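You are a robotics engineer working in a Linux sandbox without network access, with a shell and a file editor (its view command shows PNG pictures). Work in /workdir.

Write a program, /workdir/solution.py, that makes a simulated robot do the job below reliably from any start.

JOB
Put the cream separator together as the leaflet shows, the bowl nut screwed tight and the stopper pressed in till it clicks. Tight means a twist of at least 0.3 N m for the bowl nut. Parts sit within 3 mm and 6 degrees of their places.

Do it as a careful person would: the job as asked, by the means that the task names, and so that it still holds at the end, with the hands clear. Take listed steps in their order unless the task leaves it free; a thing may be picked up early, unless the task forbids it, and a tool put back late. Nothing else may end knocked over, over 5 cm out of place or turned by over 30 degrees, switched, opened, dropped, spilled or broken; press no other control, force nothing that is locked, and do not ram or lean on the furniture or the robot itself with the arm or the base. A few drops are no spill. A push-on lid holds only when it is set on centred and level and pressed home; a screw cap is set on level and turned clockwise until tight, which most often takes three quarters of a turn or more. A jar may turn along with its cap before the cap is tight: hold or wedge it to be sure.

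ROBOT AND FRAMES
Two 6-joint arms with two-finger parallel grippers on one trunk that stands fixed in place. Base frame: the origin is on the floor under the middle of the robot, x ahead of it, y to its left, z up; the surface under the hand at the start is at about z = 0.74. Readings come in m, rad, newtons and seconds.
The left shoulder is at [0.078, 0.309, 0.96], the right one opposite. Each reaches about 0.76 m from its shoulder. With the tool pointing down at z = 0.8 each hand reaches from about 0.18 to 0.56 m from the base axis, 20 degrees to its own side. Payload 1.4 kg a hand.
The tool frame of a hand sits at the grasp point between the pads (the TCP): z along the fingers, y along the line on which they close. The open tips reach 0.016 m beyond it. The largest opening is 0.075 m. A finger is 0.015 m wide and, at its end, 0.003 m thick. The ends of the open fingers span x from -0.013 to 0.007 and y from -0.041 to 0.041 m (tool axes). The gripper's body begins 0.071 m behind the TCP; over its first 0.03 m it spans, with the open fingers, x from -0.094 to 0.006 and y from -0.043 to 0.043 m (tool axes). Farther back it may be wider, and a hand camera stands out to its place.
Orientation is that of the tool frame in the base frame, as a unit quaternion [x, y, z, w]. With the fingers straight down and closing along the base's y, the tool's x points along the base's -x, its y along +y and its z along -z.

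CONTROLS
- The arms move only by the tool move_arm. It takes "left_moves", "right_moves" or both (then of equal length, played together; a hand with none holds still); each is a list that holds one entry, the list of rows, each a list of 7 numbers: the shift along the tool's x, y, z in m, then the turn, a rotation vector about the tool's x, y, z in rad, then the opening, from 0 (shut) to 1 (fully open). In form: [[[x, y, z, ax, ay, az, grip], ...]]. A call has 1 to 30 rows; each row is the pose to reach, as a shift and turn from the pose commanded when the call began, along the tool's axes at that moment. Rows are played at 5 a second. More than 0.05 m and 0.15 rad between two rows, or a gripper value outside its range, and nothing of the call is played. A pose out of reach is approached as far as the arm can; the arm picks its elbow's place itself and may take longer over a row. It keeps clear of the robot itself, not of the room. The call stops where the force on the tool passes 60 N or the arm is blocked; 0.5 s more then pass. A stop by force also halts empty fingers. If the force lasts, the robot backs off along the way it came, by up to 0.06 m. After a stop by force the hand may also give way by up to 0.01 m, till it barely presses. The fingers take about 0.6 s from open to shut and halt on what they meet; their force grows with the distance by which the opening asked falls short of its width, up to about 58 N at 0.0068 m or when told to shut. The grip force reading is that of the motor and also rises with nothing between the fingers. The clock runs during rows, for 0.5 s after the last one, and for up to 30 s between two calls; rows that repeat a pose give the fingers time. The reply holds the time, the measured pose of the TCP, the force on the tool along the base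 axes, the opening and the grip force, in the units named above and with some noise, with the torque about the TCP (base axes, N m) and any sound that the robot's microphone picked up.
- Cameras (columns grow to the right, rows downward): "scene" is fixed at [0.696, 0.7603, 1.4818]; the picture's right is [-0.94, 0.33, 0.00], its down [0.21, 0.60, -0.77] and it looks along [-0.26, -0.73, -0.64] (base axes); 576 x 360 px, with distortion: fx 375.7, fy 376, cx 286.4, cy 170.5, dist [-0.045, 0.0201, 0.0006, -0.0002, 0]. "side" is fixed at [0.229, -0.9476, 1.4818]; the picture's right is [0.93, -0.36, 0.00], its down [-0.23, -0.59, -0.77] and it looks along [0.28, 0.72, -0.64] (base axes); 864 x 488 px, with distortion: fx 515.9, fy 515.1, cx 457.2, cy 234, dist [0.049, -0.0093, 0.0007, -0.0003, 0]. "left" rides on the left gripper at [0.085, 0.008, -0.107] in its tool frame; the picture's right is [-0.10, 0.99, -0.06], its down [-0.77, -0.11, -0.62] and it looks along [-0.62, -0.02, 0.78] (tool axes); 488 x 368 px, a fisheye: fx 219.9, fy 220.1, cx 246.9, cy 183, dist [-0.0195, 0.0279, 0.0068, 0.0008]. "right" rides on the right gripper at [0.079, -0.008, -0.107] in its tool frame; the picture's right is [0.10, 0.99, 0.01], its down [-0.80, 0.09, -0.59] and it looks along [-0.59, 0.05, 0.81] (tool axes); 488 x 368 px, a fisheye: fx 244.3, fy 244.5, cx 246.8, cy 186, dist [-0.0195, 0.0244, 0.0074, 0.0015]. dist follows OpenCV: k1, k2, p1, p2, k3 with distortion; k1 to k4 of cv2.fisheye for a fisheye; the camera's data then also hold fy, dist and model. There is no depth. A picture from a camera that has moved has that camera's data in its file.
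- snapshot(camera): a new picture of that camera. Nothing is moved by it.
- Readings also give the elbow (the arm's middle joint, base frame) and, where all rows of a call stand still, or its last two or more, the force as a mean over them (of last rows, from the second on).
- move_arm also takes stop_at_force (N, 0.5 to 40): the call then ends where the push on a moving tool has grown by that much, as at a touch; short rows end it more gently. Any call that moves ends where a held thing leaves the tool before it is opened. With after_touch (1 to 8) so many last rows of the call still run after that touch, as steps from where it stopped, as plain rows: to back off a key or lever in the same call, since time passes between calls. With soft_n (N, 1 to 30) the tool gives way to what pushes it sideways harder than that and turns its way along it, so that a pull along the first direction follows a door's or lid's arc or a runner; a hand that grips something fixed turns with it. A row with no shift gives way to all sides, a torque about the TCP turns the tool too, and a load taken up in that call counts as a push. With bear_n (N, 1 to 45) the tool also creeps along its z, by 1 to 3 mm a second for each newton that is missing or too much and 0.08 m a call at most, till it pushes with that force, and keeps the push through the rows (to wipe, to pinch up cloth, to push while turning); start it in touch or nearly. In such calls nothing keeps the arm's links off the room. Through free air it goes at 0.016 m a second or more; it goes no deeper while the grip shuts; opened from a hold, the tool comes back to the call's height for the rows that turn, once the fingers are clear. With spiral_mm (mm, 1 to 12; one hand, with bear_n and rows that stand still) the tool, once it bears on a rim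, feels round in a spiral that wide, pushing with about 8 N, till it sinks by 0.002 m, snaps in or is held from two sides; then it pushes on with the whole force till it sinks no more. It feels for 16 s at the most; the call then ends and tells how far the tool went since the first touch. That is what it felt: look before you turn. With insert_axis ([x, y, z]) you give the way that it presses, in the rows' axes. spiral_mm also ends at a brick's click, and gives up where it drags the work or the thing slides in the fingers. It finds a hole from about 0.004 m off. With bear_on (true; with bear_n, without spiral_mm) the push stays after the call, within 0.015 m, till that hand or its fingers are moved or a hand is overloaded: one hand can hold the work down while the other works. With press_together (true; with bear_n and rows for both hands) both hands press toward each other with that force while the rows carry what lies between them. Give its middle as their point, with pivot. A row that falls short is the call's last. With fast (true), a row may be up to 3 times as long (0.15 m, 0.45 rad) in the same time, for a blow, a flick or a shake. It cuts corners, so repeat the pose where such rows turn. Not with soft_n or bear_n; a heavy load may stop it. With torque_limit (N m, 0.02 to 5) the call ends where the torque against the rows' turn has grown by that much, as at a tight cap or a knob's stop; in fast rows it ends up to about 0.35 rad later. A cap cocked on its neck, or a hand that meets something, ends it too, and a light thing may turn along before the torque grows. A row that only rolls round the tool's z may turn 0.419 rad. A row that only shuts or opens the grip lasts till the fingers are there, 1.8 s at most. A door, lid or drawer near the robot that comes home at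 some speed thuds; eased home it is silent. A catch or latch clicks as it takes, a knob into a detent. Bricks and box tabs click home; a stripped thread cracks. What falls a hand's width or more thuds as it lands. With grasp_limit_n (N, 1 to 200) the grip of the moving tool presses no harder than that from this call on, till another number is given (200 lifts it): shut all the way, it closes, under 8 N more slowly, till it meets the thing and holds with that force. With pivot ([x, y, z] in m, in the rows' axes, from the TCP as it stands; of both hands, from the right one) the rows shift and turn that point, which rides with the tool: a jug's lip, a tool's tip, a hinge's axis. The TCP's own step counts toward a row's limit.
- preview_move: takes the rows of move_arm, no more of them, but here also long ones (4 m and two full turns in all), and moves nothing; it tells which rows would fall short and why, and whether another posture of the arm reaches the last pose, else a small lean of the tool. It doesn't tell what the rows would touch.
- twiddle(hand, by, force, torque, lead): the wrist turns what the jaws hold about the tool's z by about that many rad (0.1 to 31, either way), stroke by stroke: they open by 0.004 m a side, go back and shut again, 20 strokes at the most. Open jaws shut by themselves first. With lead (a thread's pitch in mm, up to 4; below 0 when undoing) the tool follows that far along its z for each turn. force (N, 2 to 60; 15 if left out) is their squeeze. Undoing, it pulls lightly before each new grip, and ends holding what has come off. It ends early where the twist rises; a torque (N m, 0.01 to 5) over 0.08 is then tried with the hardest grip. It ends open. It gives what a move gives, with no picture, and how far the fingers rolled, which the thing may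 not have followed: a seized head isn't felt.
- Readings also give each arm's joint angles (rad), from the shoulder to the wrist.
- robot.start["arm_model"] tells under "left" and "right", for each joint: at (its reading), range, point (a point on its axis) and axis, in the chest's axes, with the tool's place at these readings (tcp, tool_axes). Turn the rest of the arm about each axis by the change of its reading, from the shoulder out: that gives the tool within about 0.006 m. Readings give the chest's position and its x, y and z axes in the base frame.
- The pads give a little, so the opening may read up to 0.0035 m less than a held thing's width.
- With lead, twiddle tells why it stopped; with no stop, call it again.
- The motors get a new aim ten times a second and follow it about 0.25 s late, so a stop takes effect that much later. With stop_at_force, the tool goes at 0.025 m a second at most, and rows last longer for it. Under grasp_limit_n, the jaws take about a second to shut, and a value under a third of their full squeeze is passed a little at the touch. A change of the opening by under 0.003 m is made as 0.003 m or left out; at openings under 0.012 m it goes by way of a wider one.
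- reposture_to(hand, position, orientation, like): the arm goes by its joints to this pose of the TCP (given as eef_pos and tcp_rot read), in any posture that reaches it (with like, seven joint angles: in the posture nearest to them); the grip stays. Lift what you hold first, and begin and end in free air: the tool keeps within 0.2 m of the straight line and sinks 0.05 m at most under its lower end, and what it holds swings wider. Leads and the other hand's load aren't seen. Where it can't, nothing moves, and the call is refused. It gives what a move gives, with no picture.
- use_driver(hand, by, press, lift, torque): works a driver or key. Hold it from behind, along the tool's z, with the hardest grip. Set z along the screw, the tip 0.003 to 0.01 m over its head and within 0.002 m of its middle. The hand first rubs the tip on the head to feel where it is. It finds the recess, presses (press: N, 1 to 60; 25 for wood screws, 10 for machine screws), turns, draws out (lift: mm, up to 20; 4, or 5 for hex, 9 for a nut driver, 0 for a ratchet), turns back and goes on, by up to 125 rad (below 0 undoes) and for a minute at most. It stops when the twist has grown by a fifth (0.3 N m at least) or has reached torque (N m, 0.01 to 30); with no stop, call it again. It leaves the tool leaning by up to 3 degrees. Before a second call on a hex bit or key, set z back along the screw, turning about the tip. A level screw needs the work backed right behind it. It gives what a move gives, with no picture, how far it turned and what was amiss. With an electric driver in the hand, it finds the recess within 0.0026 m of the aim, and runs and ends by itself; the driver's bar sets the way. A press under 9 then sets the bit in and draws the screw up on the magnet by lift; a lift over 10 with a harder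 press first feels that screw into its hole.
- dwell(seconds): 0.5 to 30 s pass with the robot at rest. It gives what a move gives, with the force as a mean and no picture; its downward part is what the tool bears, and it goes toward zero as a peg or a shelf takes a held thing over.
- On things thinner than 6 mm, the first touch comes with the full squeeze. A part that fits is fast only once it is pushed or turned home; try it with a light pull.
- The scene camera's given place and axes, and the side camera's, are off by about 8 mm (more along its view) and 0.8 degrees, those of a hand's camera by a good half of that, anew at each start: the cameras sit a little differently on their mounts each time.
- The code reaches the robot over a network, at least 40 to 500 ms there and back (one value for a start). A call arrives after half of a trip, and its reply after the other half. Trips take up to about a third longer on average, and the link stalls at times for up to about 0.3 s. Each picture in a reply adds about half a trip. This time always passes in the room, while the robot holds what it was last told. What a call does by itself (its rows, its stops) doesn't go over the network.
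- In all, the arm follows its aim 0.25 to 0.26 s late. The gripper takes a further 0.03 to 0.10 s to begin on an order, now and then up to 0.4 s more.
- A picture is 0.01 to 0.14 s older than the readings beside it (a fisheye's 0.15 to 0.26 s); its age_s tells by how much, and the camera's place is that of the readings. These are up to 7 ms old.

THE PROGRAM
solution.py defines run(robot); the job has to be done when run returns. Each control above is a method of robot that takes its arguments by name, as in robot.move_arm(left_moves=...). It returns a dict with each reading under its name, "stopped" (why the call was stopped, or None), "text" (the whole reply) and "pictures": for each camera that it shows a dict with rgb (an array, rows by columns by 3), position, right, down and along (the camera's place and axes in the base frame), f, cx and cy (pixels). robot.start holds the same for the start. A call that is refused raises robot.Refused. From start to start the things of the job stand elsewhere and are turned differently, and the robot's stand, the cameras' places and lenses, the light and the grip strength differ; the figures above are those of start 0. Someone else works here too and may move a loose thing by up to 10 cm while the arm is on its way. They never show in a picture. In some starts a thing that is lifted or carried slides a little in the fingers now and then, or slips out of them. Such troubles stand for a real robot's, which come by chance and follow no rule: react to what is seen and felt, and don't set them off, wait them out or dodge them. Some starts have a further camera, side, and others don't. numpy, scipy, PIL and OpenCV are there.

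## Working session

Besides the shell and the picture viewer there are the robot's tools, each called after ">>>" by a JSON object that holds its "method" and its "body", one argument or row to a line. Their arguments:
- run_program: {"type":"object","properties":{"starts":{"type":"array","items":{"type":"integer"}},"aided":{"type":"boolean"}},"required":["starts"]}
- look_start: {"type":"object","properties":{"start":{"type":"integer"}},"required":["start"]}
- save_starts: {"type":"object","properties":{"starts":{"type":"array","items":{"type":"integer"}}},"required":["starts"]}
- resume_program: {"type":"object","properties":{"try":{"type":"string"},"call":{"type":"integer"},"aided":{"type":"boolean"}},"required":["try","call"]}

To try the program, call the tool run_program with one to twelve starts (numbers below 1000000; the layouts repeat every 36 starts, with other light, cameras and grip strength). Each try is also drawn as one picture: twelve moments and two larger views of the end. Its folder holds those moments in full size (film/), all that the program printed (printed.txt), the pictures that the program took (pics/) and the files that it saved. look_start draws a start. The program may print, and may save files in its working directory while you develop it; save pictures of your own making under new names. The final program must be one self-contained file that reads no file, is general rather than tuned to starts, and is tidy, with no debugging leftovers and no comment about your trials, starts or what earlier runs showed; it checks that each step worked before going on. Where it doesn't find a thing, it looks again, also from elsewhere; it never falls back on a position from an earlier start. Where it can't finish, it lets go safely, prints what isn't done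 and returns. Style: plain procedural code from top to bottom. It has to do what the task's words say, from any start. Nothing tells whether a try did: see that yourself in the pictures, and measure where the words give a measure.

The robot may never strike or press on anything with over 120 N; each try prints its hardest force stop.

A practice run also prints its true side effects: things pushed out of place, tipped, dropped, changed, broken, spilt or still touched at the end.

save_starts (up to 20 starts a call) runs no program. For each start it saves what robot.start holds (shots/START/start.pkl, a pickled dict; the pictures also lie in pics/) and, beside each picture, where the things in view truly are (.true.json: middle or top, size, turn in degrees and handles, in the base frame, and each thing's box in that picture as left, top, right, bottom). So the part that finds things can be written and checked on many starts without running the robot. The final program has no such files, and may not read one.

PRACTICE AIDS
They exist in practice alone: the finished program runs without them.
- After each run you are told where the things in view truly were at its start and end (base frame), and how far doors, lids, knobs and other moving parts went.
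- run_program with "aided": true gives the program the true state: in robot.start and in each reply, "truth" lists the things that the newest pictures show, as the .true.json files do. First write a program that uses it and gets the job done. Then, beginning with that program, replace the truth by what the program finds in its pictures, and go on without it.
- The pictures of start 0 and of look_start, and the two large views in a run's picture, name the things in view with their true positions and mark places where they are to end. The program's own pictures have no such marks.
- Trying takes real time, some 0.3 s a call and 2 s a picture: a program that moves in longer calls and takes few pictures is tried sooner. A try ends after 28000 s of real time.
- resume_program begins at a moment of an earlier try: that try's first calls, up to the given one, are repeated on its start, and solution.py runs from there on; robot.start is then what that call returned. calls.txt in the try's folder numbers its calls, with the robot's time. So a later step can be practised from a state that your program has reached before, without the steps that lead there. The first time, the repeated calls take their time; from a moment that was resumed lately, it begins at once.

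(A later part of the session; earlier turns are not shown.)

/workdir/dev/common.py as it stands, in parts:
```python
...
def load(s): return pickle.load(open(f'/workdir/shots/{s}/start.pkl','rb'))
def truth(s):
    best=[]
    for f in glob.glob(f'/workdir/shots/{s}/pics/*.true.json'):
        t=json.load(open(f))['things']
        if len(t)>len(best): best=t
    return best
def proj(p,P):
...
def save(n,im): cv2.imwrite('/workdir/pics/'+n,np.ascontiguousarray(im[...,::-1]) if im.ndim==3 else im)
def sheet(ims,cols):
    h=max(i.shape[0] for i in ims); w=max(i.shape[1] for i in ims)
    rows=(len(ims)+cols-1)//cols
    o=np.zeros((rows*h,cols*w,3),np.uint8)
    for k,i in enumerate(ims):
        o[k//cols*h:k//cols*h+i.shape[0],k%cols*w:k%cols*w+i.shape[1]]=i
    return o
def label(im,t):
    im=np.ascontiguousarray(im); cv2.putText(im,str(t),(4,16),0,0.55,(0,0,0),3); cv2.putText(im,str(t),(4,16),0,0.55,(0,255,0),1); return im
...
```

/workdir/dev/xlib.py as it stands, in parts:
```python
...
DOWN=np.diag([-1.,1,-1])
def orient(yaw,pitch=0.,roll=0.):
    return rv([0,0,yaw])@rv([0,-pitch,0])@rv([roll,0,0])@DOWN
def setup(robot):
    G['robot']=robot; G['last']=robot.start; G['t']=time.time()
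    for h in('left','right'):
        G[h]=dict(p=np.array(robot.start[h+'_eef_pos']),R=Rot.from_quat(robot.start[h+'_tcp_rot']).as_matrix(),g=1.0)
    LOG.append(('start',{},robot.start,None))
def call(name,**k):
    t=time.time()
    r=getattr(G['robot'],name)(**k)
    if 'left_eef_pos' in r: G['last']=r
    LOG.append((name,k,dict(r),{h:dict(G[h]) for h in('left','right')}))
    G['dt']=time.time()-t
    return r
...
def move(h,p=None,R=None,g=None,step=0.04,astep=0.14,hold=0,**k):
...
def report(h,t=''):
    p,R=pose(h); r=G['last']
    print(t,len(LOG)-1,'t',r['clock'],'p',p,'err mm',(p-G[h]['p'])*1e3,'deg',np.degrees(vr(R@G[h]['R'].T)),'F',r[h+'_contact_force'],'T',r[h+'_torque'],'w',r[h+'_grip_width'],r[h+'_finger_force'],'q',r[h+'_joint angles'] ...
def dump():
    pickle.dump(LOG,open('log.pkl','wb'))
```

```bash
cd /workdir/runs/004_start3; ls -R . | head -60; cat calls.txt | cut -c1-200; grep -v "^\[{'name" printed.txt | cut -c1-700 | head -90
```

```text
.:
calls.txt
film
film.png
log.pkl
pics
printed.txt
solution.py

./film:
00_0s.png
01_0s.png
02_1s.png
03_1s.png
04_1s.png
05_7s.png
06_7s.png
07_13s.png
08_13s.png
09_13s.png
10_13s.png
11_13s.png

./pics:
000_left.json
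000_left.png
000_right.json
000_right.png
000_scene.json
000_scene.png
000_side.json
000_side.png
002_left.json
002_left.png
003_scene.json
003_scene.png
1 1.2 s move_arm
2 1.2 s snapshot
3 1.3 s snapshot
4 2.9 s dwell
5 3.0 s preview_move
6 5.2 s move_arm
7 6.5 s move_arm
8 7.3 s move_arm
9 8.0 s move_arm
10 9.2 s move_arm
11 10.4 s move_arm
12 11.5 s move_arm
13 12.7 s move_arm
['Refused', 'start']
clock: 1.2
left_eef_pos: [0.3293, 0.2493, 1.0192]
left_tcp_rot: [-0.002, 0.995, 0.0, 0.099]
left_contact_force: [-1.1, -0.5, -2.1]
left_torque: [0.0, -0.03, 0.05]
left_grip_width: 0.0749
left_finger_force: 0.0
left_joint angles: [0.18, 0.003, 0.0, 1.651, 1.293, 1.606, 0.18]
left_elbow: [0.08, 0.2958, 1.2241]
right_eef_pos: [0.308, -0.2984, 1.0228]
right_tcp_rot: [-0.003, 1.0, 0.002, 0.002]
right_contact_force: [0.2, 0.3, 0.4]
right_torque: [-0.02, -0.01, 0.01]
right_grip_width: 0.0749
right_finger_force: 0.0
right_joint angles: [0.003, 0.082, 0.0, 1.569, 1.485, 1.567, -0.002]
right_elbow: [0.1021, -0.3001, 1.2232]
left joints allow a turn about the tool's z of: [2.269, -1.92]
chest position: [0.0001, 0.0002, 0.96]
chest axes: [[1.0, 0.0, 0.0], [0.0, 1.0, 0.0], [0.0, 0.0, 1.0]]
dict_keys(['stopped', 'text', 'clock', 'left_eef_pos', 'left_tcp_rot', 'left_contact_force', 'left_torque', 'left_grip_width', 'left_finger_force', 'left_joint angles', 'left_elbow', 'right_eef_pos', 'right_tcp_rot', 'right_contact_force', 'right_torque', 'right_grip_width', 'right_finger_force', 'right_joint angles', 'right_elbow', "left joints allow a turn about the tool's z of", 'chest position', 'chest axes', 'truth', 'pictures'])
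 1 t 1.2 p [0.3293 0.2493 1.0192] err mm [-0.7 -0.7 -0.8] deg [-0.0229  0.095   0.2281] F [-1.1, -0.5, -2.1] T [0.0, -0.03, 0.05] w 0.0749 0.0 q [0.18, 0.003, 0.0, 1.651, 1.293, 1.606, 0.18] None dt 0.6 []
taken dict_keys(['stopped', 'text', 'taken', 'truth', 'pictures']) 0.8542091846466064
0.7317335605621338
clock: 2.9
left_eef_pos: [0.3292, 0.2491, 1.0192]
left_tcp_rot: [-0.002, 0.995, 0.0, 0.099]
left_contact_force: [1.7, -0.1, 0.4]
left_mean force: [0.93, -0.46, 0.45]
left_torque: [0.01, 0.01, 0.01]
left_grip_width: 0.0749
left_finger_force: 0.0
left_joint angles: [0.18, 0.003, 0.0, 1.651, 1.293, 1.606, 0.18]
left_elbow: [0.08, 0.2958, 1.2241]
right_eef_pos: [0.308, -0.2984, 1.0228]
right_tcp_rot: [-0.003, 1.0, 0.002, 0.002]
right_contact_force: [0.9, 0.0, 0.9]
right_mean force: [0.27, 0.17, -0.07]
right_torque: [-0.03, -0.01, -0.03]
right_grip_width: 0.0749
right_finger_force: 0.1
right_joint angles: [0.003, 0.082, 0.0, 1.569, 1.485, 1.567, -0.002]
right_elbow: [0.1021, -0.3001, 1.2232]
chest position: [0.0001, 0.0002, 0.96]
chest axes: [[1.0, 0.0, 0.0], [0.0, 1.0, 0.0], [0.0, 0.0, 1.0]] 0.7215886116027832
{'stopped': None, 'text': 'left hand would fall short: row 1 (row 1: joint 4 at its end (1 is at the shoulder); short by 0.241 m and 0.0 rad; no clear posture reaches the last pose from here)', 'left hand would fall short': 'row 1 (row 1: joint 4 at its end (1 is at the shoulder); short by 0.241 m and 0.0 rad; no clear posture reaches the last pose from here)', 'truth': [{'name': 'bowl spindle', 'centre': [0.357, -0.136, 0.783], 'size': [0.071, 0.071, 0.071], 'yaw': 57.0, 'tilt': 0, 'foot_top_z': [0.747, 0.819]}, {'name': 'cone disc', 'centre': [0.302, 0.41, 0.784], 'size': [0.061, 0.061, 0.018], 'yaw': -96.0, 'tilt': 0, 'foot_top_z': [0.775, 0.792]}, {'name': 'cone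 disc', 'centre': [0.293, 
 6 t 5.2 p [0.6203 0.2654 1.0088] err mm [-123.4575   -8.4654   -3.7129] deg [ 0.5645 10.8679  1.8661] F [-2.6, -0.1, 0.0] T [0.0, -0.09, 0.02] w 0.0749 0.0 q [0.059, 0.993, 0.0, 0.291, 1.244, 1.559, -0.007] None dt 1.2 []
 7 t 6.5 p [0.6149 0.2061 1.0091] err mm [-119.4499   21.7416   -3.4129] deg [ 0.4789 10.3995  1.7189] F [2.3, -0.3, -1.7] T [0.0, 0.04, -0.03] w 0.0749 0.0 q [0.176, 1.009, 0.0, 0.26, 1.255, 1.621, 0.087] None dt 0.7 []
 8 t 7.3 p [0.6109 0.1875 1.0125] err mm [-114.0424   92.6486   -0.0129] deg [0.3411 9.79   1.6753] F [-4.4, 0.6, -1.6] T [-0.03, -0.04, -0.01] w 0.0749 0.0 q [0.215, 0.976, 0.0, 0.314, 1.227, 1.644, 0.119] None dt 0.7 []
 9 t 8.0 p [0.6081 0.1673 1.0119] err mm [-107.4348  161.9555   -0.6129] deg [0.2745 9.6838 1.5268] F [-0.2, 1.2, 0.6] T [-0.02, -0.01, -0.05] w 0.0749 0.1 q [0.255, 1.005, 0.0, 0.262, 1.25, 1.667, 0.15] None dt 0.4 []
 10 t 9.2 p [0.5522 0.1715 0.9438] err mm [-118.5813  161.4518    9.2271] deg [0.2555 9.322  1.5282] F [8.3, -1.6, 1.7] T [0.0, 0.11, -0.06] w 0.0749 0.1 q [0.278, 0.522, 0.0, 1.389, 0.602, 1.681, 0.169] None dt 0.6 []
 11 t 10.4 p [0.5567 0.2631 0.9378] err mm [-123.4889  163.5448    3.2271] deg [ 0.4599 10.0377  1.7203] F [-0.3, -0.2, 1.1] T [0.09, 0.11, 0.08] w 0.0749 0.1 q [0.072, 0.487, 0.0, 1.463, 0.567, 1.564, 0.003] None dt 0.6 []
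 12 t 11.5 p [0.5641 0.3517 0.9406] err mm [-125.4965  162.6378    6.0271] deg [0.4353 9.5671 1.7234] F [-7.8, -1.4, -2.5] T [0.04, -0.06, 0.05] w 0.0749 0.1 q [-0.129, 0.52, 0.0, 1.403, 0.595, 1.445, -0.161] None dt 0.6 []
 13 t 12.7 p [0.5714 0.4413 0.941 ] err mm [-127.604   162.7308    6.4271] deg [0.4799 9.5643 1.6179] F [-1.8, -0.8, -0.7] T [0.04, -0.02, 0.02] w 0.0749 0.1 q [-0.318, 0.644, 0.0, 1.201, 0.702, 1.337, -0.318] None dt 0.6 []
```

```bash
cd /workdir/dev && cat > k0.py <<'E'
from common import *
from scipy.spatial.transform import Rotation as Rot
def rv(v): return Rot.from_rotvec(v).as_matrix()
def fk(m,q,allp=False):
    R=np.eye(3); t=np.zeros(3); P=[];A=[]
    for j in range(7):
        a=np.array(m['axis'][j]); p=np.array(m['point'][j])
        P.append(R@p+t); A.append(R@a)
        Rj=rv(a*(q[j]-m['at'][j])); t=t+R@(p-Rj@p); R=R@Rj
    if allp: return np.array(P),np.array(A),R@m['tcp']+t,R@np.array(m['tool_axes']).T
    return R@m['tcp']+t,R@np.array(m['tool_axes']).T
if __name__=='__main__':
  for s in (0,3,22):
    d=load(s)
    for h in('left','right'):
        m=d['arm_model'][h]
        P,A,p,R=fk(m,[0,0,0,np.pi/2,np.pi/2,np.pi/2,0],True)
        print(s,h); print(np.c_[P,A]); print(p,R.ravel(), d['chest position'])
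  L=pickle.load(open('../runs/004_start3/log.pkl','rb'))
  m=L[0][2]['arm_model']['left']
  for n,k,r,c in L:
    if 'left_eef_pos' in r:
        p,R=fk(m,r['left_joint angles']); print((p+r['chest position']-r['left_eef_pos'])*1e3,np.degrees(Rot.from_matrix(R@Rot.from_quat(r['left_tcp_rot']).as_matrix().T).as_rotvec()),r['chest position'])
E
python3 k0.py
```

```text
0 left
[[ 0.06    0.3    -0.0409  0.      0.     -1.    ]
 [ 0.08    0.3     0.      0.0001  1.      0.    ]
 [ 0.08    0.3     0.      0.      0.      0.    ]
 [ 0.08    0.3     0.264   0.0001  1.     -0.    ]
 [ 0.325   0.3     0.324   0.0001  1.     -0.    ]
 [ 0.3645  0.3     0.25    1.     -0.0001  0.    ]
 [ 0.325   0.3     0.2147  0.      0.0001  1.    ]]
[0.2811 0.3    0.0837] [-1.      0.0001 -0.      0.0001  1.     -0.0001  0.     -0.0001 -1.    ] [-0.0, 0.0001, 0.9599]
0 right
[[ 0.06   -0.3    -0.0409  0.      0.      1.    ]
 [ 0.0799 -0.3     0.     -0.      1.      0.    ]
 [ 0.0799 -0.3     0.      0.      0.      0.    ]
 [ 0.08   -0.3     0.264  -0.      1.     -0.    ]
 [ 0.325  -0.2999  0.324  -0.      1.     -0.    ]
 [ 0.3645 -0.3     0.25   -1.     -0.      0.0002]
 [ 0.325  -0.3     0.2147 -0.0001 -0.     -1.    ]]
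[ 0.281  -0.3     0.0837] [-1.     -0.     -0.0001  0.      1.     -0.      0.0001 -0.     -1.    ] [-0.0, 0.0001, 0.9599]
3 left
[[ 0.06    0.3    -0.0409  0.      0.     -1.    ]
 [ 0.08    0.2999  0.      0.      1.      0.    ]
 [ 0.08    0.2999  0.      0.      0.      0.    ]
 [ 0.08    0.3     0.264   0.      1.      0.    ]
 [ 0.325   0.2999  0.324   0.      1.      0.    ]
 [ 0.3645  0.3     0.25    1.     -0.      0.0001]
 [ 0.325   0.3     0.2147 -0.0001  0.      1.    ]]
[0.281  0.3    0.0838] [-1.     -0.      0.0001 -0.      1.     -0.     -0.0001 -0.     -1.    ] [0.0001, 0.0002, 0.96]
3 right
[[ 0.06   -0.3    -0.0409  0.      0.      1.    ]
 [ 0.08   -0.3     0.     -0.      1.      0.    ]
 [ 0.08   -0.3     0.      0.      0.      0.    ]
 [ 0.08   -0.2999  0.264  -0.      1.     -0.    ]
 [ 0.325  -0.3     0.324  -0.      1.     -0.    ]
 [ 0.3645 -0.3     0.25   -1.     -0.     -0.0001]
 [ 0.325  -0.3     0.2147  0.0001  0.0001 -1.    ]]
[ 0.281  -0.3     0.0837] [-1.     -0.      0.0001  0.      1.      0.0001 -0.0001  0.     -1.    ] [0.0001, 0.0002, 0.96]
22 left
[[ 0.06    0.3    -0.0409  0.      0.     -1.    ]
 [ 0.08    0.2999  0.      0.      1.      0.    ]
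 [ 0.08    0.2999  0.      0.      0.      0.    ]
 [ 0.08    0.2999  0.264   0.      1.      0.    ]
 [ 0.325   0.2999  0.3241  0.      1.      0.    ]
 [ 0.3645  0.3     0.25    1.     -0.      0.0002]
 [ 0.325   0.3     0.2147 -0.0002 -0.0001  1.    ]]
[0.281  0.3    0.0838] [-1.     -0.0001  0.0002 -0.      1.      0.0001 -0.0002  0.0001 -1.    ] [-0.0, 0.0001, 0.9599]
22 right
[[ 0.06   -0.3    -0.0409  0.      0.      1.    ]
 [ 0.08   -0.3     0.     -0.0001  1.      0.    ]
 [ 0.08   -0.3     0.      0.      0.      0.    ]
 [ 0.08   -0.2999  0.264  -0.0001  1.     -0.    ]
 [ 0.325  -0.3     0.324  -0.0001  1.      0.    ]
 [ 0.3645 -0.3     0.25   -1.     -0.0001 -0.0001]
 [ 0.3251 -0.2999  0.2147  0.0001  0.0001 -1.    ]]
[ 0.2811 -0.3     0.0837] [-1.      0.      0.0001  0.      1.      0.0001 -0.0002  0.0001 -1.    ] [-0.0, 0.0001, 0.9599]
[ 0.2033  0.3084 -0.405 ] [0.0076 0.0793 0.0006] [0.0001, 0.0002, 0.96]
[-0.0231 -0.1757 -0.0382] [-0.0159  0.0323 -0.0345] [0.0001, 0.0002, 0.96]
[ 0.0769  0.0243 -0.0382] [-0.0159  0.0323 -0.0345] [0.0001, 0.0002, 0.96]
[ 0.3412 -0.0232  0.5227] [ 0.0567 -0.2083 -0.0058] [0.0001, 0.0002, 0.96]
[ 0.2773 -0.0722  0.4354] [-0.1013 -0.0443 -0.1213] [0.0001, 0.0002, 0.96]
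[ 0.2705 -0.5781  0.6129] [-0.0618  0.0614 -0.0675] [0.0001, 0.0002, 0.96]
[ 0.0409 -0.2712 -0.0239] [ 0.0136  0.0142 -0.0107] [0.0001, 0.0002, 0.96]
[ 0.0896 -0.4489  0.1531] [-0.0482  0.0432  0.0171] [0.0001, 0.0002, 0.96]
[ 0.1995 -0.0514 -0.089 ] [0.021  0.0057 0.0229] [0.0001, 0.0002, 0.96]
[ 0.2369 -0.1297  0.2436] [ 0.0169 -0.0891 -0.0519] [0.0001, 0.0002, 0.96]
[-0.1411  0.6287  0.2119] [-0.0272 -0.041   0.0907] [0.0001, 0.0002, 0.96]
```

```bash
cd /workdir/dev && cat >> xlib.py <<'E'
SIDE={'left':1,'right':-1}
def rx(a): c,s=np.cos(a),np.sin(a); return np.array([[1,0,0],[0,c,-s],[0,s,c]])
def ry(a): c,s=np.cos(a),np.sin(a); return np.array([[c,0,s],[0,1,0],[-s,0,c]])
def rz(a): c,s=np.cos(a),np.sin(a); return np.array([[c,-s,0],[s,c,0],[0,0,1]])
def canon(h,q):
    s=SIDE[h]; return np.array([-s*q[0],q[1],q[3],q[4],s*(q[5]-np.pi/2),s*q[6]])
def fk(h,a):
    Z=rz(a[0]); p=np.array([0.06,0.3*SIDE[h],0.96])+Z@[0.02,0,0]
    R=Z@ry(a[1]); p=p+R@[0,0,0.264]
    R=R@ry(a[2]-np.pi/2); p=p+R@[0.245,0,0.06]
    R=R@ry(a[3]-np.pi/2); p=p+R@[0,0,-0.074]
    R=R@rx(a[4])@rz(a[5])@DOWN
    return p+R@[0.044,0,0.1663],R
LO=np.array([-2.5,-1.536,0.035,-1.536,-1.536,-2.059]); HI=np.array([2.5,2.059,3.054,1.536,1.536,2.059])
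def ik(h,p,R):
    w=np.array(p)-R@[0.044,0,0.1663]-[0.06,0.3*SIDE[h],0.96]
    psi=np.arctan2(w[1],w[0]); M=rz(-psi)@R@DOWN
    t=np.arctan2(M[0,2],M[2,2]); b=-np.arcsin(M[1,2]); c=np.arctan2(M[1,0],M[1,1])
    x=np.hypot(w[0],w[1])-0.02+0.074*np.sin(t); z=w[2]+0.074*np.cos(t)
    l1=0.264; l2=np.hypot(0.245,0.06); k=(x*x+z*z-l1*l1-l2*l2)/(2*l1*l2)
    if abs(k)>1: return None
    e=np.arccos(k); q1=np.arctan2(x,z)-np.arctan2(l2*np.sin(e),l1+l2*k); q3=e+np.arctan2(0.06,0.245)
    return np.array([psi,q1,q3,t+np.pi-q1-q3,b,c])
def okay(h,p,R,m=0.03):
    a=ik(h,p,R)
    return a is not None and (a>LO+m).all() and (a<HI-m).all() and a[2]>0.55
def snap(c):
    return call('snapshot',camera=c)['pictures'][c]
def view(h,P,dist,yaw,pitch,off=0.25,zmin=0.9):
    R=orient(yaw,pitch); d=R@[-np.sin(off),0,np.cos(off)]
    p=np.array(P)-dist*d-R@[0.083,0,-0.107]
    if not okay(h,p,R) or p[2]<zmin: print('skip',p,ik(h,p,R)); return
    move(h,p,R); report(h); snap(h)
E
cat > x2.py <<'E'
def run(robot):
    setup(robot)
    T={t['name']:t for t in robot.start['truth']}
    move('left',[0.33,0.25,1.02],orient(0,0.2))
    ya=np.radians(-6); Z=rv([0,0,ya])
    for y,u,pi in [(0.34,0.21,1.0),(0.25,0.21,1.),(0.16,0.21,1.),(0.16,0.13,.8),(0.25,0.13,.8),(0.34,0.13,.8),(0.33,0.05,.6),(0.2,0.05,.6)]:
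        view('left',np.array([0.62,-0.055,0.747])+Z@[u*0.5,y,u*0.866],0.18,ya,pi,0.3,0.85)
    move('left',[0.33,0.3,1.02],orient(0,0.2))
    move('right',[0.33,-0.2,1.02],orient(0,0.2))
    for y,u,pi in [(0.06,0.21,1.0),(0.06,0.13,.9),(0.08,0.05,.7)]:
        view('right',np.array([0.62,-0.055,0.747])+Z@[u*0.5,y,u*0.866],0.19,0.2,pi,0.25,0.88)
    move('right',[0.33,-0.2,1.02],orient(0,0.2))
    for P in ([0.42,-0.01,0.85],T['bowl spindle']['centre'],T['bowl hood']['centre'],T['bowl nut']['centre'],[0.235,-0.375,0.78],[0.563,-0.259,0.78]):
        y=np.arctan2(P[1]+0.3,P[0]-0.06)
        for dy,pi,d in ((0,0,0.2),(0.9,0,0.2),(-0.9,0,0.2),(0,0.4,0.2),(0,0,0.28)):
            view('right',P,d+(0.03 if P[2]<0.76 else 0),y+dy,pi,0.3,0.855)
        move('right',[0.33,-0.2,1.02],orient(0,0.2))
    move('right',[0.3,-0.35,1.02],orient(0,0.2))
    for P in ([0.42,-0.01,0.85],T['black stopper']['centre'],T['brass top disc']['centre'],T['float chamber']['centre'],[0.55,0.35,0.77]):
        y=np.arctan2(P[1]-0.3,P[0]-0.06)
        for dy,pi,d in ((0,0,0.22),(0.9,0,0.22),(-0.9,0,0.22),(0,0.4,0.2),(0,0,0.28)):
            view('left',P,d,y+dy,pi,0.3,0.885)
        move('left',[0.33,0.2,1.02],orient(0,0.2))
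    dump()
E
cat xlib.py x2.py > ../solution.py; python3 -c "
from xlib import *
from common import load
d=load(22)
for h in SIDE:
    a=canon(h,d[h+'_joint angles']); p,R=fk(h,a); print(a,p,d[h+'_eef_pos'],ik(h,p,R),d[h+'_tcp_rot'],Rot.from_matrix(R).as_quat())
"
```

```text
[-0.117   0.026   1.649   1.471   0.0072  0.12  ] [0.29   0.2689 1.018 ] [0.29, 0.2685, 1.0179] [-0.117   0.026   1.649   1.471   0.0072  0.12  ] [-0.001, 1.0, 0.004, -0.002] [-0.0015  1.      0.0038 -0.0018]
[ 0.003   0.475   1.623   1.045  -0.0032  0.003 ] [ 0.3983 -0.2996  0.8831] [0.3981, -0.2994, 0.8829] [ 0.003   0.475   1.623   1.045  -0.0032  0.003 ] [-0.003, 1.0, -0.002, -0.001] [-0.003   1.     -0.0016 -0.0007]
```

>>> {"method": "run_program", "body": {
  "starts": [3],
  "aided": true
}}

```text
start 3: the program ran to its end; ended at 97 s after 90 calls; force stops 0; side effects: none; picture: runs/005_start3/film.png
truly, at the start (base frame, m): bowl spindle middle [0.357, -0.136, 0.783], turned 57.0 degrees; cone disc middle [0.302, 0.41, 0.784], turned -96.0 degrees; cone disc middle [0.293, 0.327, 0.784], turned -96.0 degrees; cone disc middle [0.285, 0.244, 0.784], turned -96.0 degrees; cone disc middle [0.276, 0.16, 0.784], turned -96.0 degrees; cone disc middle [0.39, 0.401, 0.784], turned -96.0 degrees; cone disc middle [0.381, 0.318, 0.784], turned -96.0 degrees; brass top disc middle [0.372, 0.234, 0.79], turned -96.0 degrees; bowl hood middle [0.385, -0.218, 0.775], turned 140.0 degrees; white milk spout middle [0.237, -0.363, 0.773], turned -70.0 degrees; yellow cream spout middle [0.559, 0.357, 0.763], turned 38.0 degrees; float chamber middle [0.537, 0.12, 0.772], turned 63.0 degrees; blue float middle [0.554, 0.004, 0.76], turned -130.0 degrees; milk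 hopper middle [0.563, -0.259, 0.79], turned -175.0 degrees; bowl nut middle [0.234, -0.158, 0.754], turned 88.0 degrees; black stopper middle [0.363, 0.151, 0.816], turned -96.0 degrees
truly, at the end (base frame, m): bowl spindle middle [0.357, -0.136, 0.783], turned 57.0 degrees; cone disc middle [0.302, 0.41, 0.784], turned -96.0 degrees; cone disc middle [0.293, 0.327, 0.784], turned -96.0 degrees; cone disc middle [0.285, 0.244, 0.784], turned -96.0 degrees; cone disc middle [0.276, 0.16, 0.784], turned -96.0 degrees; cone disc middle [0.39, 0.401, 0.784], turned -96.0 degrees; cone disc middle [0.381, 0.318, 0.784], turned -96.0 degrees; brass top disc middle [0.372, 0.234, 0.79], turned -96.0 degrees; bowl hood middle [0.385, -0.218, 0.775], turned 140.0 degrees; white milk spout middle [0.237, -0.363, 0.773], turned -70.0 degrees; yellow cream spout middle [0.559, 0.357, 0.763], turned 38.0 degrees; float chamber middle [0.537, 0.12, 0.772], turned 63.0 degrees; blue float middle [0.554, 0.004, 0.76], turned -130.0 degrees; milk hopper middle [0.563, -0.259, 0.79], turned -175.0 degrees; bowl nut middle [0.234, -0.158, 0.754], turned 88.0 degrees; black stopper middle [0.363, 0.151, 0.816], turned -96.0 degrees
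[]
skip [ 0.4202 -0.0102  1.0105] None
 69 t 74.9 p [0.3778 0.1443 0.9196] err mm [-1.3397  1.2367  0.426 ] deg [ 0.1972 -0.1635  0.4197] F [-0.4, 0.6, 0.9] T [0.01, 0.04, -0.02] w 0.0749 0.0 q [0.456, 0.504, 0.0, 1.431, 1.204, 1.574, 0.005] None dt 0.7 []
 71 t 77.0 p [0.3797 0.1588 0.9175] err mm [ 0.4504  0.0909 -1.674 ] deg [ 0.1229  0.4976 -0.3105] F [1.1, -0.1, 0.0] T [0.02, -0.04, -0.07] w 0.0749 0.1 q [0.328, 0.442, 0.0, 1.532, 1.175, 1.569, 0.766] None dt 1.0 []
 73 t 80.2 p [0.3674 0.1337 0.9174] err mm [ 0.5844  0.2762 -1.774 ] deg [-0.0173  0.1611  0.4143] F [1.4, 0.4, -0.9] T [0.03, 0.02, 0.06] w 0.0749 0.2 q [0.581, 0.436, 0.0, 1.541, 1.168, 1.569, -0.768] None dt 1.6 []
 75 t 82.5 p [0.3528 0.1548 0.9017] err mm [-0.5733 -0.9339 -1.0366] deg [-0.0296  0.1667 -0.2622] F [5.0, -3.1, 0.4] T [0.08, 0.07, -0.01] w 0.0749 0.1 q [0.459, 0.061, 0.0, 2.087, 0.595, 1.567, -0.002] None dt 1.0 []
 77 t 83.7 p [0.3628 0.1506 0.9774] err mm [-0.4282 -0.2878  0.9058] deg [-0.0519 -0.2232 -0.1642] F [-5.6, 2.9, -2.3] T [-0.06, -0.04, -0.01] w 0.0749 0.0 q [0.459, 0.428, 0.0, 1.314, 1.398, 1.573, -0.002] None dt 0.6 []
 80 t 86.5 p [0.3877 0.2296 0.8933] err mm [-1.8962 -0.6777  0.126 ] deg [ 0.354   0.0782 -0.2298] F [-5.2, 1.6, -1.6] T [-0.03, -0.02, 0.06] w 0.0749 0.0 q [0.213, 0.454, 0.0, 1.613, 1.079, 1.576, 0.0] None dt 0.7 []
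 82 t 88.6 p [0.3859 0.2449 0.8915] err mm [ 0.0463 -0.5698 -1.674 ] deg [-0.1554  0.4314 -0.2141] F [3.6, 0.6, -0.1] T [0.0, -0.01, 0.01] w 0.0749 0.1 q [0.073, 0.393, 0.0, 1.71, 1.045, 1.569, 0.763] None dt 1.0 []
 84 t 91.9 p [0.3794 0.2187 0.8915] err mm [-0.6222  0.7973 -1.674 ] deg [0.2412 0.3897 0.3254] F [-5.7, 3.3, -0.8] T [-0.11, -0.06, 0.06] w 0.0749 0.0 q [0.342, 0.389, 0.0, 1.714, 1.047, 1.573, -0.761] None dt 1.5 []
skip [0.3615 0.2362 0.8767] [-0.2085  0.0284  2.228   0.4851  0.      0.    ]
 86 t 94.0 p [0.3717 0.234  0.9475] err mm [-0.5488  0.0526 -2.9942] deg [ 0.0358  0.342  -0.3438] F [-5.7, 0.7, -2.5] T [0.04, -0.07, -0.03] w 0.0749 0.1 q [0.208, 0.358, 0.0, 1.531, 1.257, 1.569, -0.007] None dt 1.0 []
skip [0.5538 0.1137 0.8752] None
skip [0.5524 0.1292 0.8752] None
skip [0.5425 0.1029 0.8752] None
skip [0.527  0.1238 0.8587] [-0.3608  0.7506  1.2836  0.7074 -0.     -0.    ]
skip [0.5372 0.1199 0.9325] None
skip [0.5679 0.3518 0.8732] None
skip [0.5597 0.3652 0.8732] None
skip [0.5626 0.3371 0.8732] None
skip [0.5393 0.3489 0.8567] [0.1017 0.6818 1.4095 0.6503 0.     0.    ]
skip [0.5503 0.35   0.9305] None
```

```bash
cd /workdir/dev; cut -c1-150 ../runs/005_start3/printed.txt | head -50; cat >> common.py <<'E'
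def log(run):
    return pickle.load(open(glob.glob(f'/workdir/runs/{int(run):03d}_*/log.pkl')[0],'rb'))
def pics(run):
    return {i:dict(p,cam=c) for i,e in enumerate(log(run)) if i for c,p in e[2].get('pictures',{}).items()}
def up(im,k): return cv2.resize(im,None,fx=k,fy=k,interpolation=cv2.INTER_CUBIC)
E
python3 -c "
from common import *
P=pics(5); print(list(P))
ks=list(P)[:6]
save('a.png',sheet([label(up(P[k]['rgb'][::-1,::-1][130:,40:-40],2.2),k) for k in ks],2))
"
```

```text
 2 t 3.7 p [0.7216 0.2716 0.9891] err mm [-0.0177 -4.5924  0.0605] deg [-0.0348 -0.0424 -0.1588] F [-7.5, 1.0, -1.2] T [-0.05, 0.05, 0.01] w 0.0749 0.
 4 t 5.0 p [0.7114 0.1857 0.9882] err mm [-0.8102 -0.9854 -0.8395] deg [-0.0815  0.1158 -0.0559] F [-12.5, 2.4, -2.9] T [0.0, 0.0, -0.04] w 0.0749 0.0
skip [0.7028 0.0972 0.989 ] None
skip [0.6757 0.1    0.9262] [-0.3469  1.2162  0.2957  0.8445  0.1729  0.1704]
 6 t 6.0 p [0.6863 0.1885 0.9293] err mm [ 1.216  -1.0365  3.0798] deg [ 0.0649 -0.5188  0.1882] F [14.1, -1.9, 2.5] T [0.02, 0.07, -0.01] w 0.0749 0.
 8 t 7.3 p [0.6946 0.2787 0.9273] err mm [ 0.1084 -0.3434  1.0798] deg [-0.1108 -0.1478  0.3531] F [-11.9, 0.3, -2.6] T [0.0, -0.02, 0.05] w 0.0749 0.
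 10 t 8.5 p [0.6669 0.2722 0.8626] err mm [-0.4444  0.3584  1.8558] deg [ 0.0046 -0.2418  0.1224] F [-14.7, 1.0, -2.0] T [-0.02, -0.07, -0.04] w 0.074
skip [0.6538 0.1426 0.8607] [-0.2751  1.1914  0.5146  0.8423  0.0959  0.1411]
skip [ 0.6862 -0.0153  1.0008] None
skip [ 0.6537 -0.0097  0.9357] [ 0.501   1.11    0.5279  0.6262 -0.2344 -0.1906]
skip [0.6315 0.0176 0.8725] None
skip [0.4386 0.005  0.9341] None
skip [0.4198 0.0139 0.9341] None
skip [ 0.4433 -0.0153  0.9341] None
 15 t 14.8 p [ 0.4115 -0.0179  0.938 ] err mm [-0.1458 -1.1702  1.2634] deg [ 0.0408 -0.1393 -0.6265] F [-4.6, -3.6, -1.5] T [-0.03, 0.01, -0.03] w 0.
skip [ 0.4202 -0.0098  1.0105] None
 18 t 18.2 p [ 0.379  -0.1261  0.8691] err mm [ 1.0813 -1.651   2.0327] deg [-0.0252 -0.3614 -0.6678] F [-6.5, -3.8, -0.6] T [-0.04, -0.07, -0.05] w 0
 20 t 20.2 p [ 0.3621 -0.1138  0.8656] err mm [ 1.145  -1.3664 -1.4673] deg [-0.074   0.0875 -0.4513] F [3.5, 2.5, 0.0] T [0.01, 0.04, 0.02] w 0.0749 
 22 t 23.5 p [ 0.3793 -0.1445  0.8664] err mm [ 0.2485  0.7059 -0.6673] deg [-0.0225 -0.1123  0.1742] F [3.4, 1.3, 0.4] T [0.0, 0.07, 0.05] w 0.0749 0
 24 t 25.5 p [ 0.3488 -0.1424  0.8694] err mm [ 1.1911 -1.2143 -0.3366] deg [-0.1205  0.175  -0.5839] F [3.8, 2.8, 0.2] T [-0.01, -0.04, -0.06] w 0.07
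 26 t 26.8 p [ 0.3579 -0.1374  0.944 ] err mm [ 0.6773 -1.5229  0.5058] deg [ 0.0858 -0.3327 -0.0844] F [-6.6, -3.4, -2.5] T [0.07, -0.01, 0.02] w 0.0
 29 t 30.0 p [ 0.4068 -0.2122  0.8606] err mm [-1.3698 -0.0459  1.5327] deg [-0.0996 -0.1279 -0.0243] F [-6.1, -1.4, -0.2] T [-0.02, -0.03, -0.01] w 0
 31 t 32.0 p [ 0.3954 -0.1978  0.8577] err mm [ 0.5767 -1.5835 -1.3673] deg [-0.0621  0.0962 -0.5385] F [6.5, 4.2, -0.6] T [-0.03, 0.02, -0.03] w 0.07
 33 t 35.2 p [ 0.4043 -0.2323  0.8574] err mm [ 0.3181  0.2157 -1.6673] deg [-0.1436  0.2906 -0.0442] F [3.4, -0.2, 0.3] T [0.0, 0.04, 0.06] w 0.0749 
 35 t 37.3 p [ 0.3748 -0.2219  0.8609] err mm [ 0.2017 -1.2756 -0.8366] deg [-0.2676  0.22   -0.2569] F [3.2, 0.2, 0.4] T [-0.05, 0.09, -0.07] w 0.074
 37 t 38.5 p [ 0.3847 -0.2182  0.9355] err mm [-0.5466 -0.2622  0.0058] deg [ 0.142  -0.2134  0.0894] F [-5.6, -2.3, -1.0] T [0.04, -0.04, -0.08] w 0.
 40 t 41.7 p [ 0.2469 -0.1487  0.8678] err mm [ 1.2552 -0.2032  1.0726] deg [-0.031  -0.2542 -0.2105] F [4.3, 1.8, 0.1] T [0.02, 0.06, -0.06] w 0.0749
 42 t 43.8 p [ 0.2342 -0.1428  0.8663] err mm [ 0.4056  0.1711 -0.4274] deg [-0.2437  0.0794 -0.2976] F [0.2, -1.1, 0.0] T [0.01, -0.04, -0.02] w 0.07
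 44 t 47.0 p [ 0.2479 -0.1611  0.8663] err mm [-0.7826  0.1144 -0.4274] deg [-0.2403 -0.0893  0.2886] F [-2.9, -2.2, -0.6] T [0.06, -0.04, 0.06] w 0.0
 46 t 48.9 p [ 0.2196 -0.1737  0.8648] err mm [8.8845 3.3023 1.1181] deg [ -1.212    4.7292 -11.096 ] F [2.9, 1.9, 0.0] T [0.0, -0.03, -0.02] w 0.0749
 48 t 50.2 p [ 0.2442 -0.1619  0.9419] err mm [16.8716  1.5446 -1.2543] deg [ -1.2233   4.8014 -10.3601] F [2.2, 1.0, 1.0] T [-0.07, 0.01, 0.01] w 0.0
 51 t 54.0 p [ 0.2265 -0.3858  0.8676] err mm [-30.4639  -1.3869   3.5327] deg [ -1.3279   4.3716 -10.403 ] F [0.0, 0.3, 1.0] T [0.05, 0.04, -0.07] w 
 53 t 56.0 p [ 0.2297 -0.3657  0.866 ] err mm [-26.3265  -2.0536   1.9327] deg [ -1.3212   4.7589 -10.7378] F [-2.1, 0.5, -0.3] T [0.01, -0.08, -0.05]
 55 t 59.3 p [ 0.2099 -0.3965  0.8682] err mm [-31.3794   1.5561   4.1327] deg [ -0.9937   4.3697 -10.2016] F [2.9, -1.9, -0.2] T [0.03, 0.02, 0.01] w
 57 t 60.9 p [ 0.2034 -0.3788  0.8699] err mm [-21.7397  -8.0259   3.1634] deg [  6.4908  10.2787 -32.27  ] F [1.0, -1.2, -0.3] T [0.04, 0.0, 0.02] w 
 59 t 62.2 p [ 0.2178 -0.3982  0.9387] err mm [-17.4338 -23.0998  -1.7942] deg [  5.9852  10.0582 -32.1918] F [-2.7, 3.8, -1.6] T [-0.11, -0.01, 0.0] 
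skip [ 0.5868 -0.2571  0.8641] None
skip [ 0.5763 -0.2391  0.8641] None
skip [ 0.5793 -0.2764  0.8641] None
 62 t 66.0 p [ 0.5331 -0.456   0.8107] err mm [ -19.2077 -196.1285  -56.0366] deg [  5.9108  10.2114 -32.2159] F [-6.8, 2.8, 0.5] T [0.03, -0.04, -0.0
skip [ 0.5633 -0.259   0.9405] None
skip [ 0.4336 -0.0217  0.9532] None
skip [ 0.4377 -0.0066  0.9532] None
skip [ 0.4193 -0.028   0.9532] None
 66 t 71.7 p [ 0.4112 -0.0026  0.9379] err mm [-0.6709  0.3999  1.1634] deg [-0.0921 -0.0265  0.4854] F [-5.9, 5.6, -2.3] T [-0.01, -0.02, 0.04] w 0.0
skip [ 0.4202 -0.0102  1.0105] None
 69 t 74.9 p [0.3778 0.1443 0.9196] err mm [-1.3397  1.2367  0.426 ] deg [ 0.1972 -0.1635  0.4197] F [-0.4, 0.6, 0.9] T [0.01, 0.04, -0.02] w 0.0749 0
 71 t 77.0 p [0.3797 0.1588 0.9175] err mm [ 0.4504  0.0909 -1.674 ] deg [ 0.1229  0.4976 -0.3105] F [1.1, -0.1, 0.0] T [0.02, -0.04, -0.07] w 0.0749 
 73 t 80.2 p [0.3674 0.1337 0.9174] err mm [ 0.5844  0.2762 -1.774 ] deg [-0.0173  0.1611  0.4143] F [1.4, 0.4, -0.9] T [0.03, 0.02, 0.06] w 0.0749 0.
 75 t 82.5 p [0.3528 0.1548 0.9017] err mm [-0.5733 -0.9339 -1.0366] deg [-0.0296  0.1667 -0.2622] F [5.0, -3.1, 0.4] T [0.08, 0.07, -0.01] w 0.0749 0
[3, 5, 7, 9, 11, 16, 19, 21, 23, 25, 27, 30, 32, 34, 36, 38, 41, 43, 45, 47, 49, 52, 54, 56, 58, 60, 63, 67, 70, 72, 74, 76, 78, 81, 83, 85, 87]
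```

View /workdir/pics/a.png

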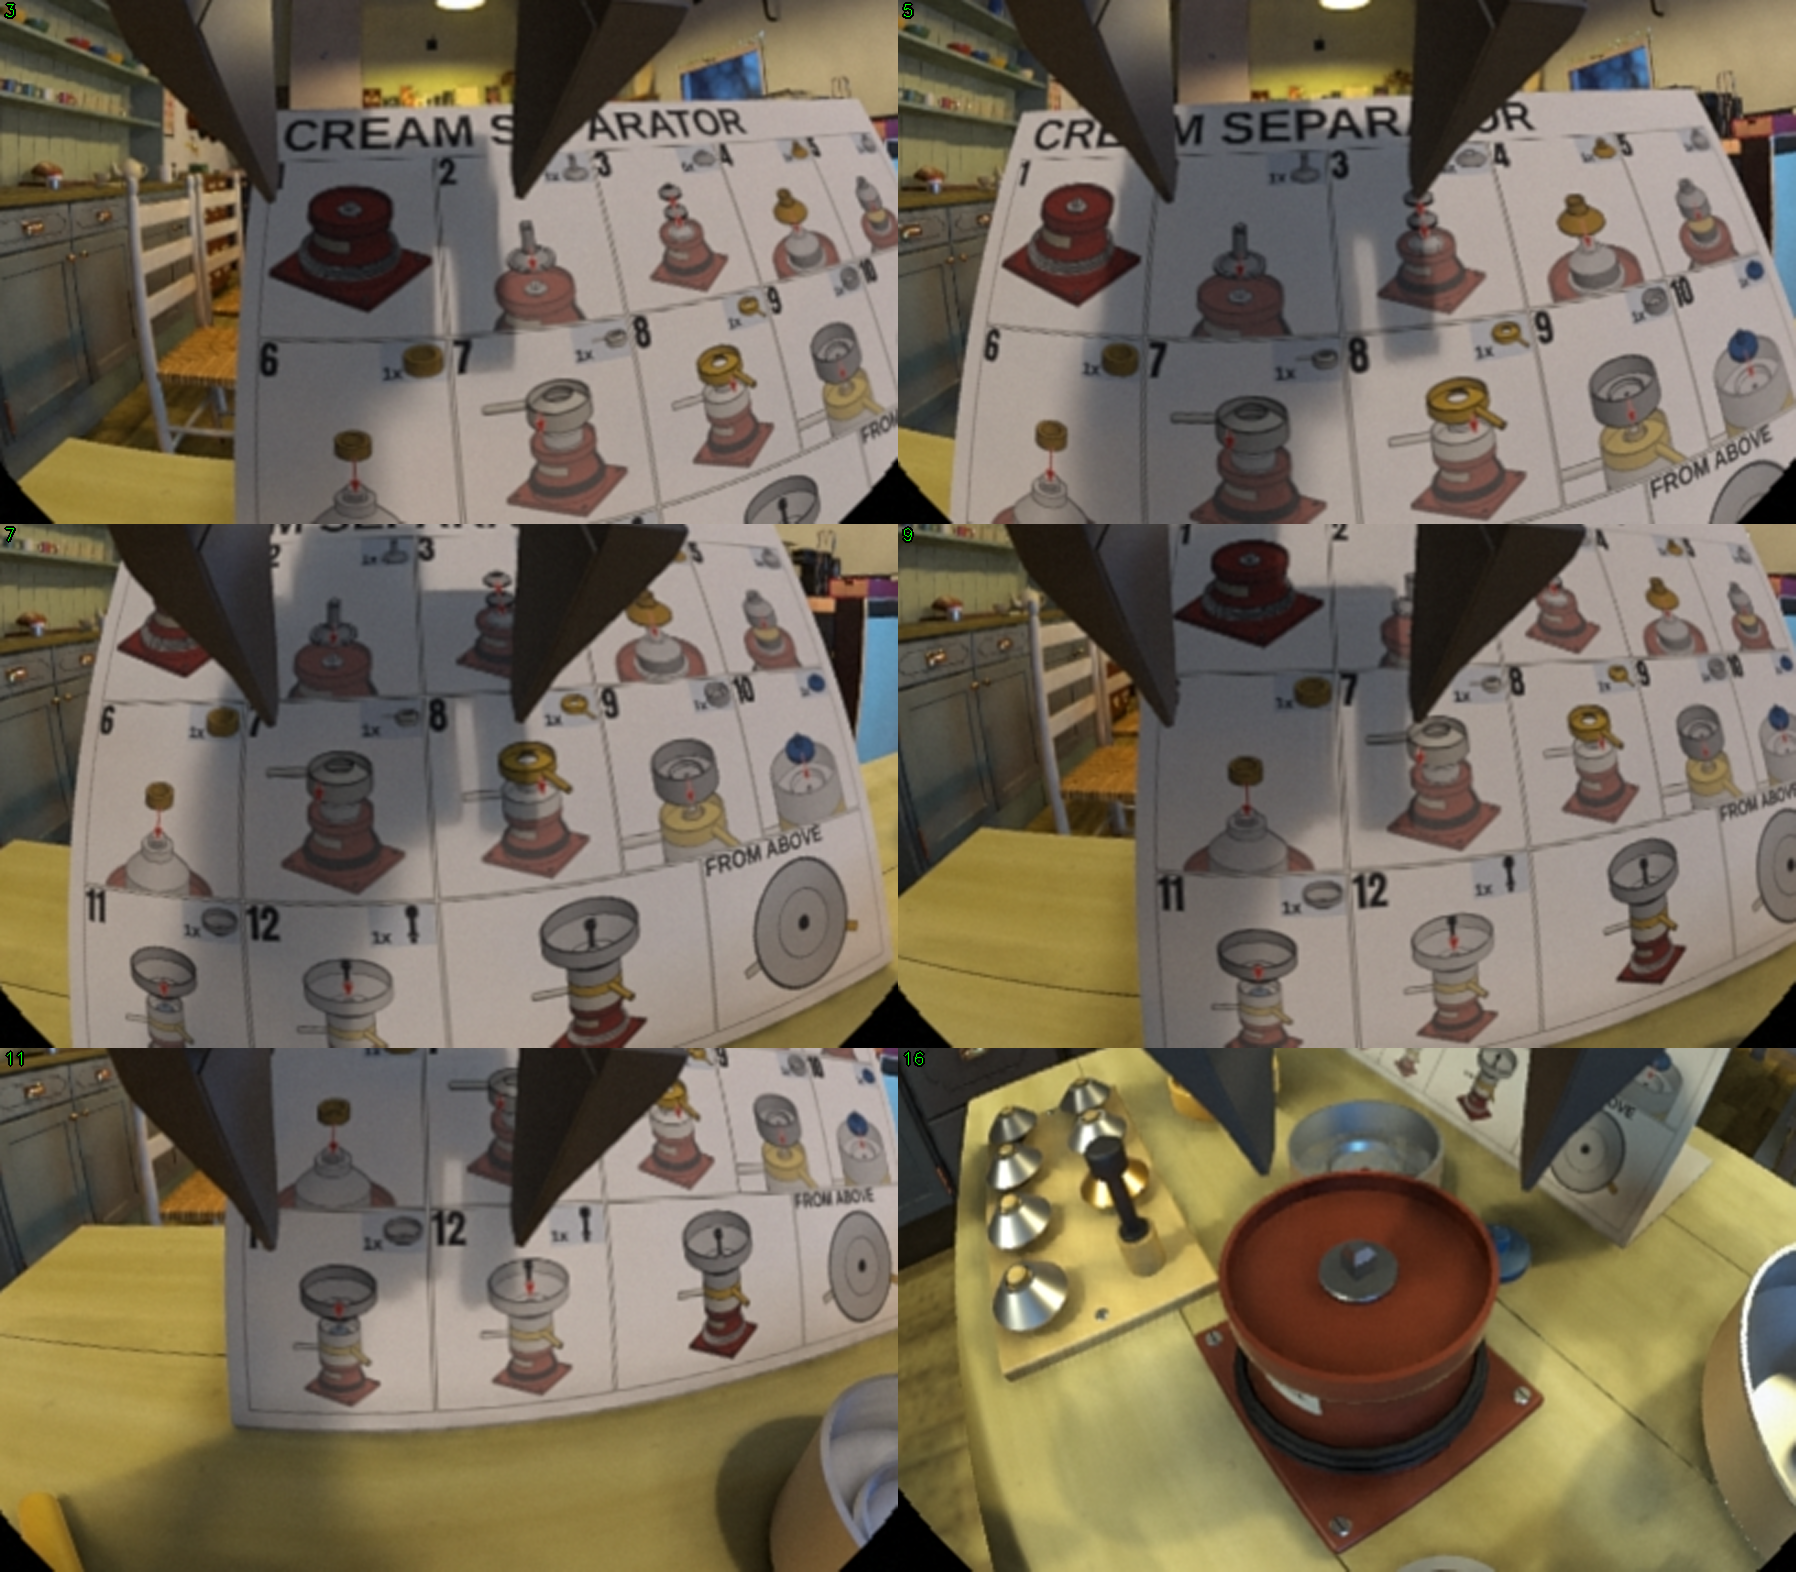

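```bash
cd /workdir/dev; cat > leaf0.py <<'E'
from common import *
from xlib import rz,rv
from scipy.optimize import minimize, least_squares
W,H=0.40,0.286
def rect(p,o,yaw,res=0.001,m=0.0,tilt=np.radians(30)):
    V,U=np.meshgrid(np.arange(H+m,-m,-res),np.arange(W+m,-m,-res),indexing='ij')
    P=np.stack([V*np.sin(tilt),U,V*np.cos(tilt)],-1)@rz(yaw).T+o
    uv=proj(p,P).astype(np.float32)
    return cv2.remap(p['rgb'],uv[...,0],uv[...,1],cv2.INTER_CUBIC)
def norm(im,s=1.5):
    g=np.log(im.astype(np.float32).mean(2)+10); return cv2.GaussianBlur(g,(0,0),s)-cv2.GaussianBlur(g,(0,0),s*6)
if __name__=='__main__':
    d=load(0)['pictures']['side']
    T=rect(d,[0.781,-0.05,0.739],0)
    tn=norm(T,2)
    outs=[];outs2=[]
    for s in range(36):
        t=truth(s); st=t[-1]; z=t[0]['foot_top_z'][0]; best=None
        for c in('scene','side'):
            p=load(s)['pictures'][c]
            for dx in np.arange(0.2,0.36,0.02):
              for dyaw in(-3,0,3):
                yaw=np.radians(st['yaw']+90+dyaw)
                o=np.r_[st['centre'][:2],z]+rz(yaw)@[dx,-0.17,0]
                n=rz(yaw)@[-.866,0,.5]; v=p['position']-o-[0.07,0.2,0.12]; D=np.linalg.norm(v); q=(n@v/D)*p['f']**2/D**2
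                if n@v/D<0.3: continue
                im=rect(p,o,yaw,0.003,0.12)
                r=cv2.matchTemplate(norm(im,0.7),cv2.resize(tn,None,fx=1/3,fy=1/3,interpolation=cv2.INTER_AREA),cv2.TM_CCOEFF_NORMED)
                sc=r.max()*q**0.3
                if best is None or sc>best[0]: best=(sc,r.max(),p,o,yaw,np.unravel_index(r.argmax(),r.shape),c)
        _,sc,p,o,yaw,(i,j),c=best
        im=rect(p,o,yaw,0.001,0.12)
        M=np.array([[1,0,j*3],[0,1,i*3],[0,0,1]],np.float32)
        try:
            for b in (4,2): cc,M=cv2.findTransformECC(norm(T,b),norm(im,b),M,cv2.MOTION_HOMOGRAPHY,(3,60,1e-5),None,1)
        except cv2.error: cc=0
        w=cv2.warpPerspective(im,M,T.shape[1::-1],flags=cv2.INTER_CUBIC|cv2.WARP_INVERSE_MAP)
        w=np.clip(w/np.median(w.reshape(-1,3),0)*200,0,255).astype(np.uint8)
        print(s,c,round(sc,2),round(cc,2))
        outs.append(w)
    pickle.dump(outs,open('leafs.pkl','wb'))
    save('a.png',sheet([label(up(w[180:,160:],1.25),s) for s,w in enumerate(outs)],6))
    save('b.png',sheet([label(w.copy(),s) for s,w in list(enumerate(outs))[:16]],4))
E
python3 leaf0.py | tr '\n' ';'
```

```text
0 scene 0.9 0.94;1 scene 0.84 0.92;2 side 0.9 0.95;3 side 0.79 0.87;4 scene 0.83 0.94;5 side 0.47 0.96;6 side 0.87 0.94;7 side 0.18 0.21;8 side 0.43 0.94;9 side 0.68 0.9;10 side 0.75 0.78;11 side 0.9 0.95;12 scene 0.85 0.92;13 side 0.81 0.96;14 scene 0.8 0.92;15 side 0.85 0.95;16 side 0.55 0.89;17 side 0.61 0.68;18 side 0.46 0.96;19 scene 0.68 0.93;20 scene 0.88 0.94;21 side 0.91 0.95;22 scene 0.81 0.95;23 scene 0.84 0.89;24 side 0.85 0.91;25 scene 0.86 0.94;26 scene 0.77 0.92;27 side 0.81 0.95;28 side 0.91 0.96;29 side 0.77 0.92;30 side 0.74 0.93;31 scene 0.8 0.94;32 side 0.88 0.95;33 scene 0.77 0.81;34 scene 0.49 0.72;35 side 0.8 0.9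;
```

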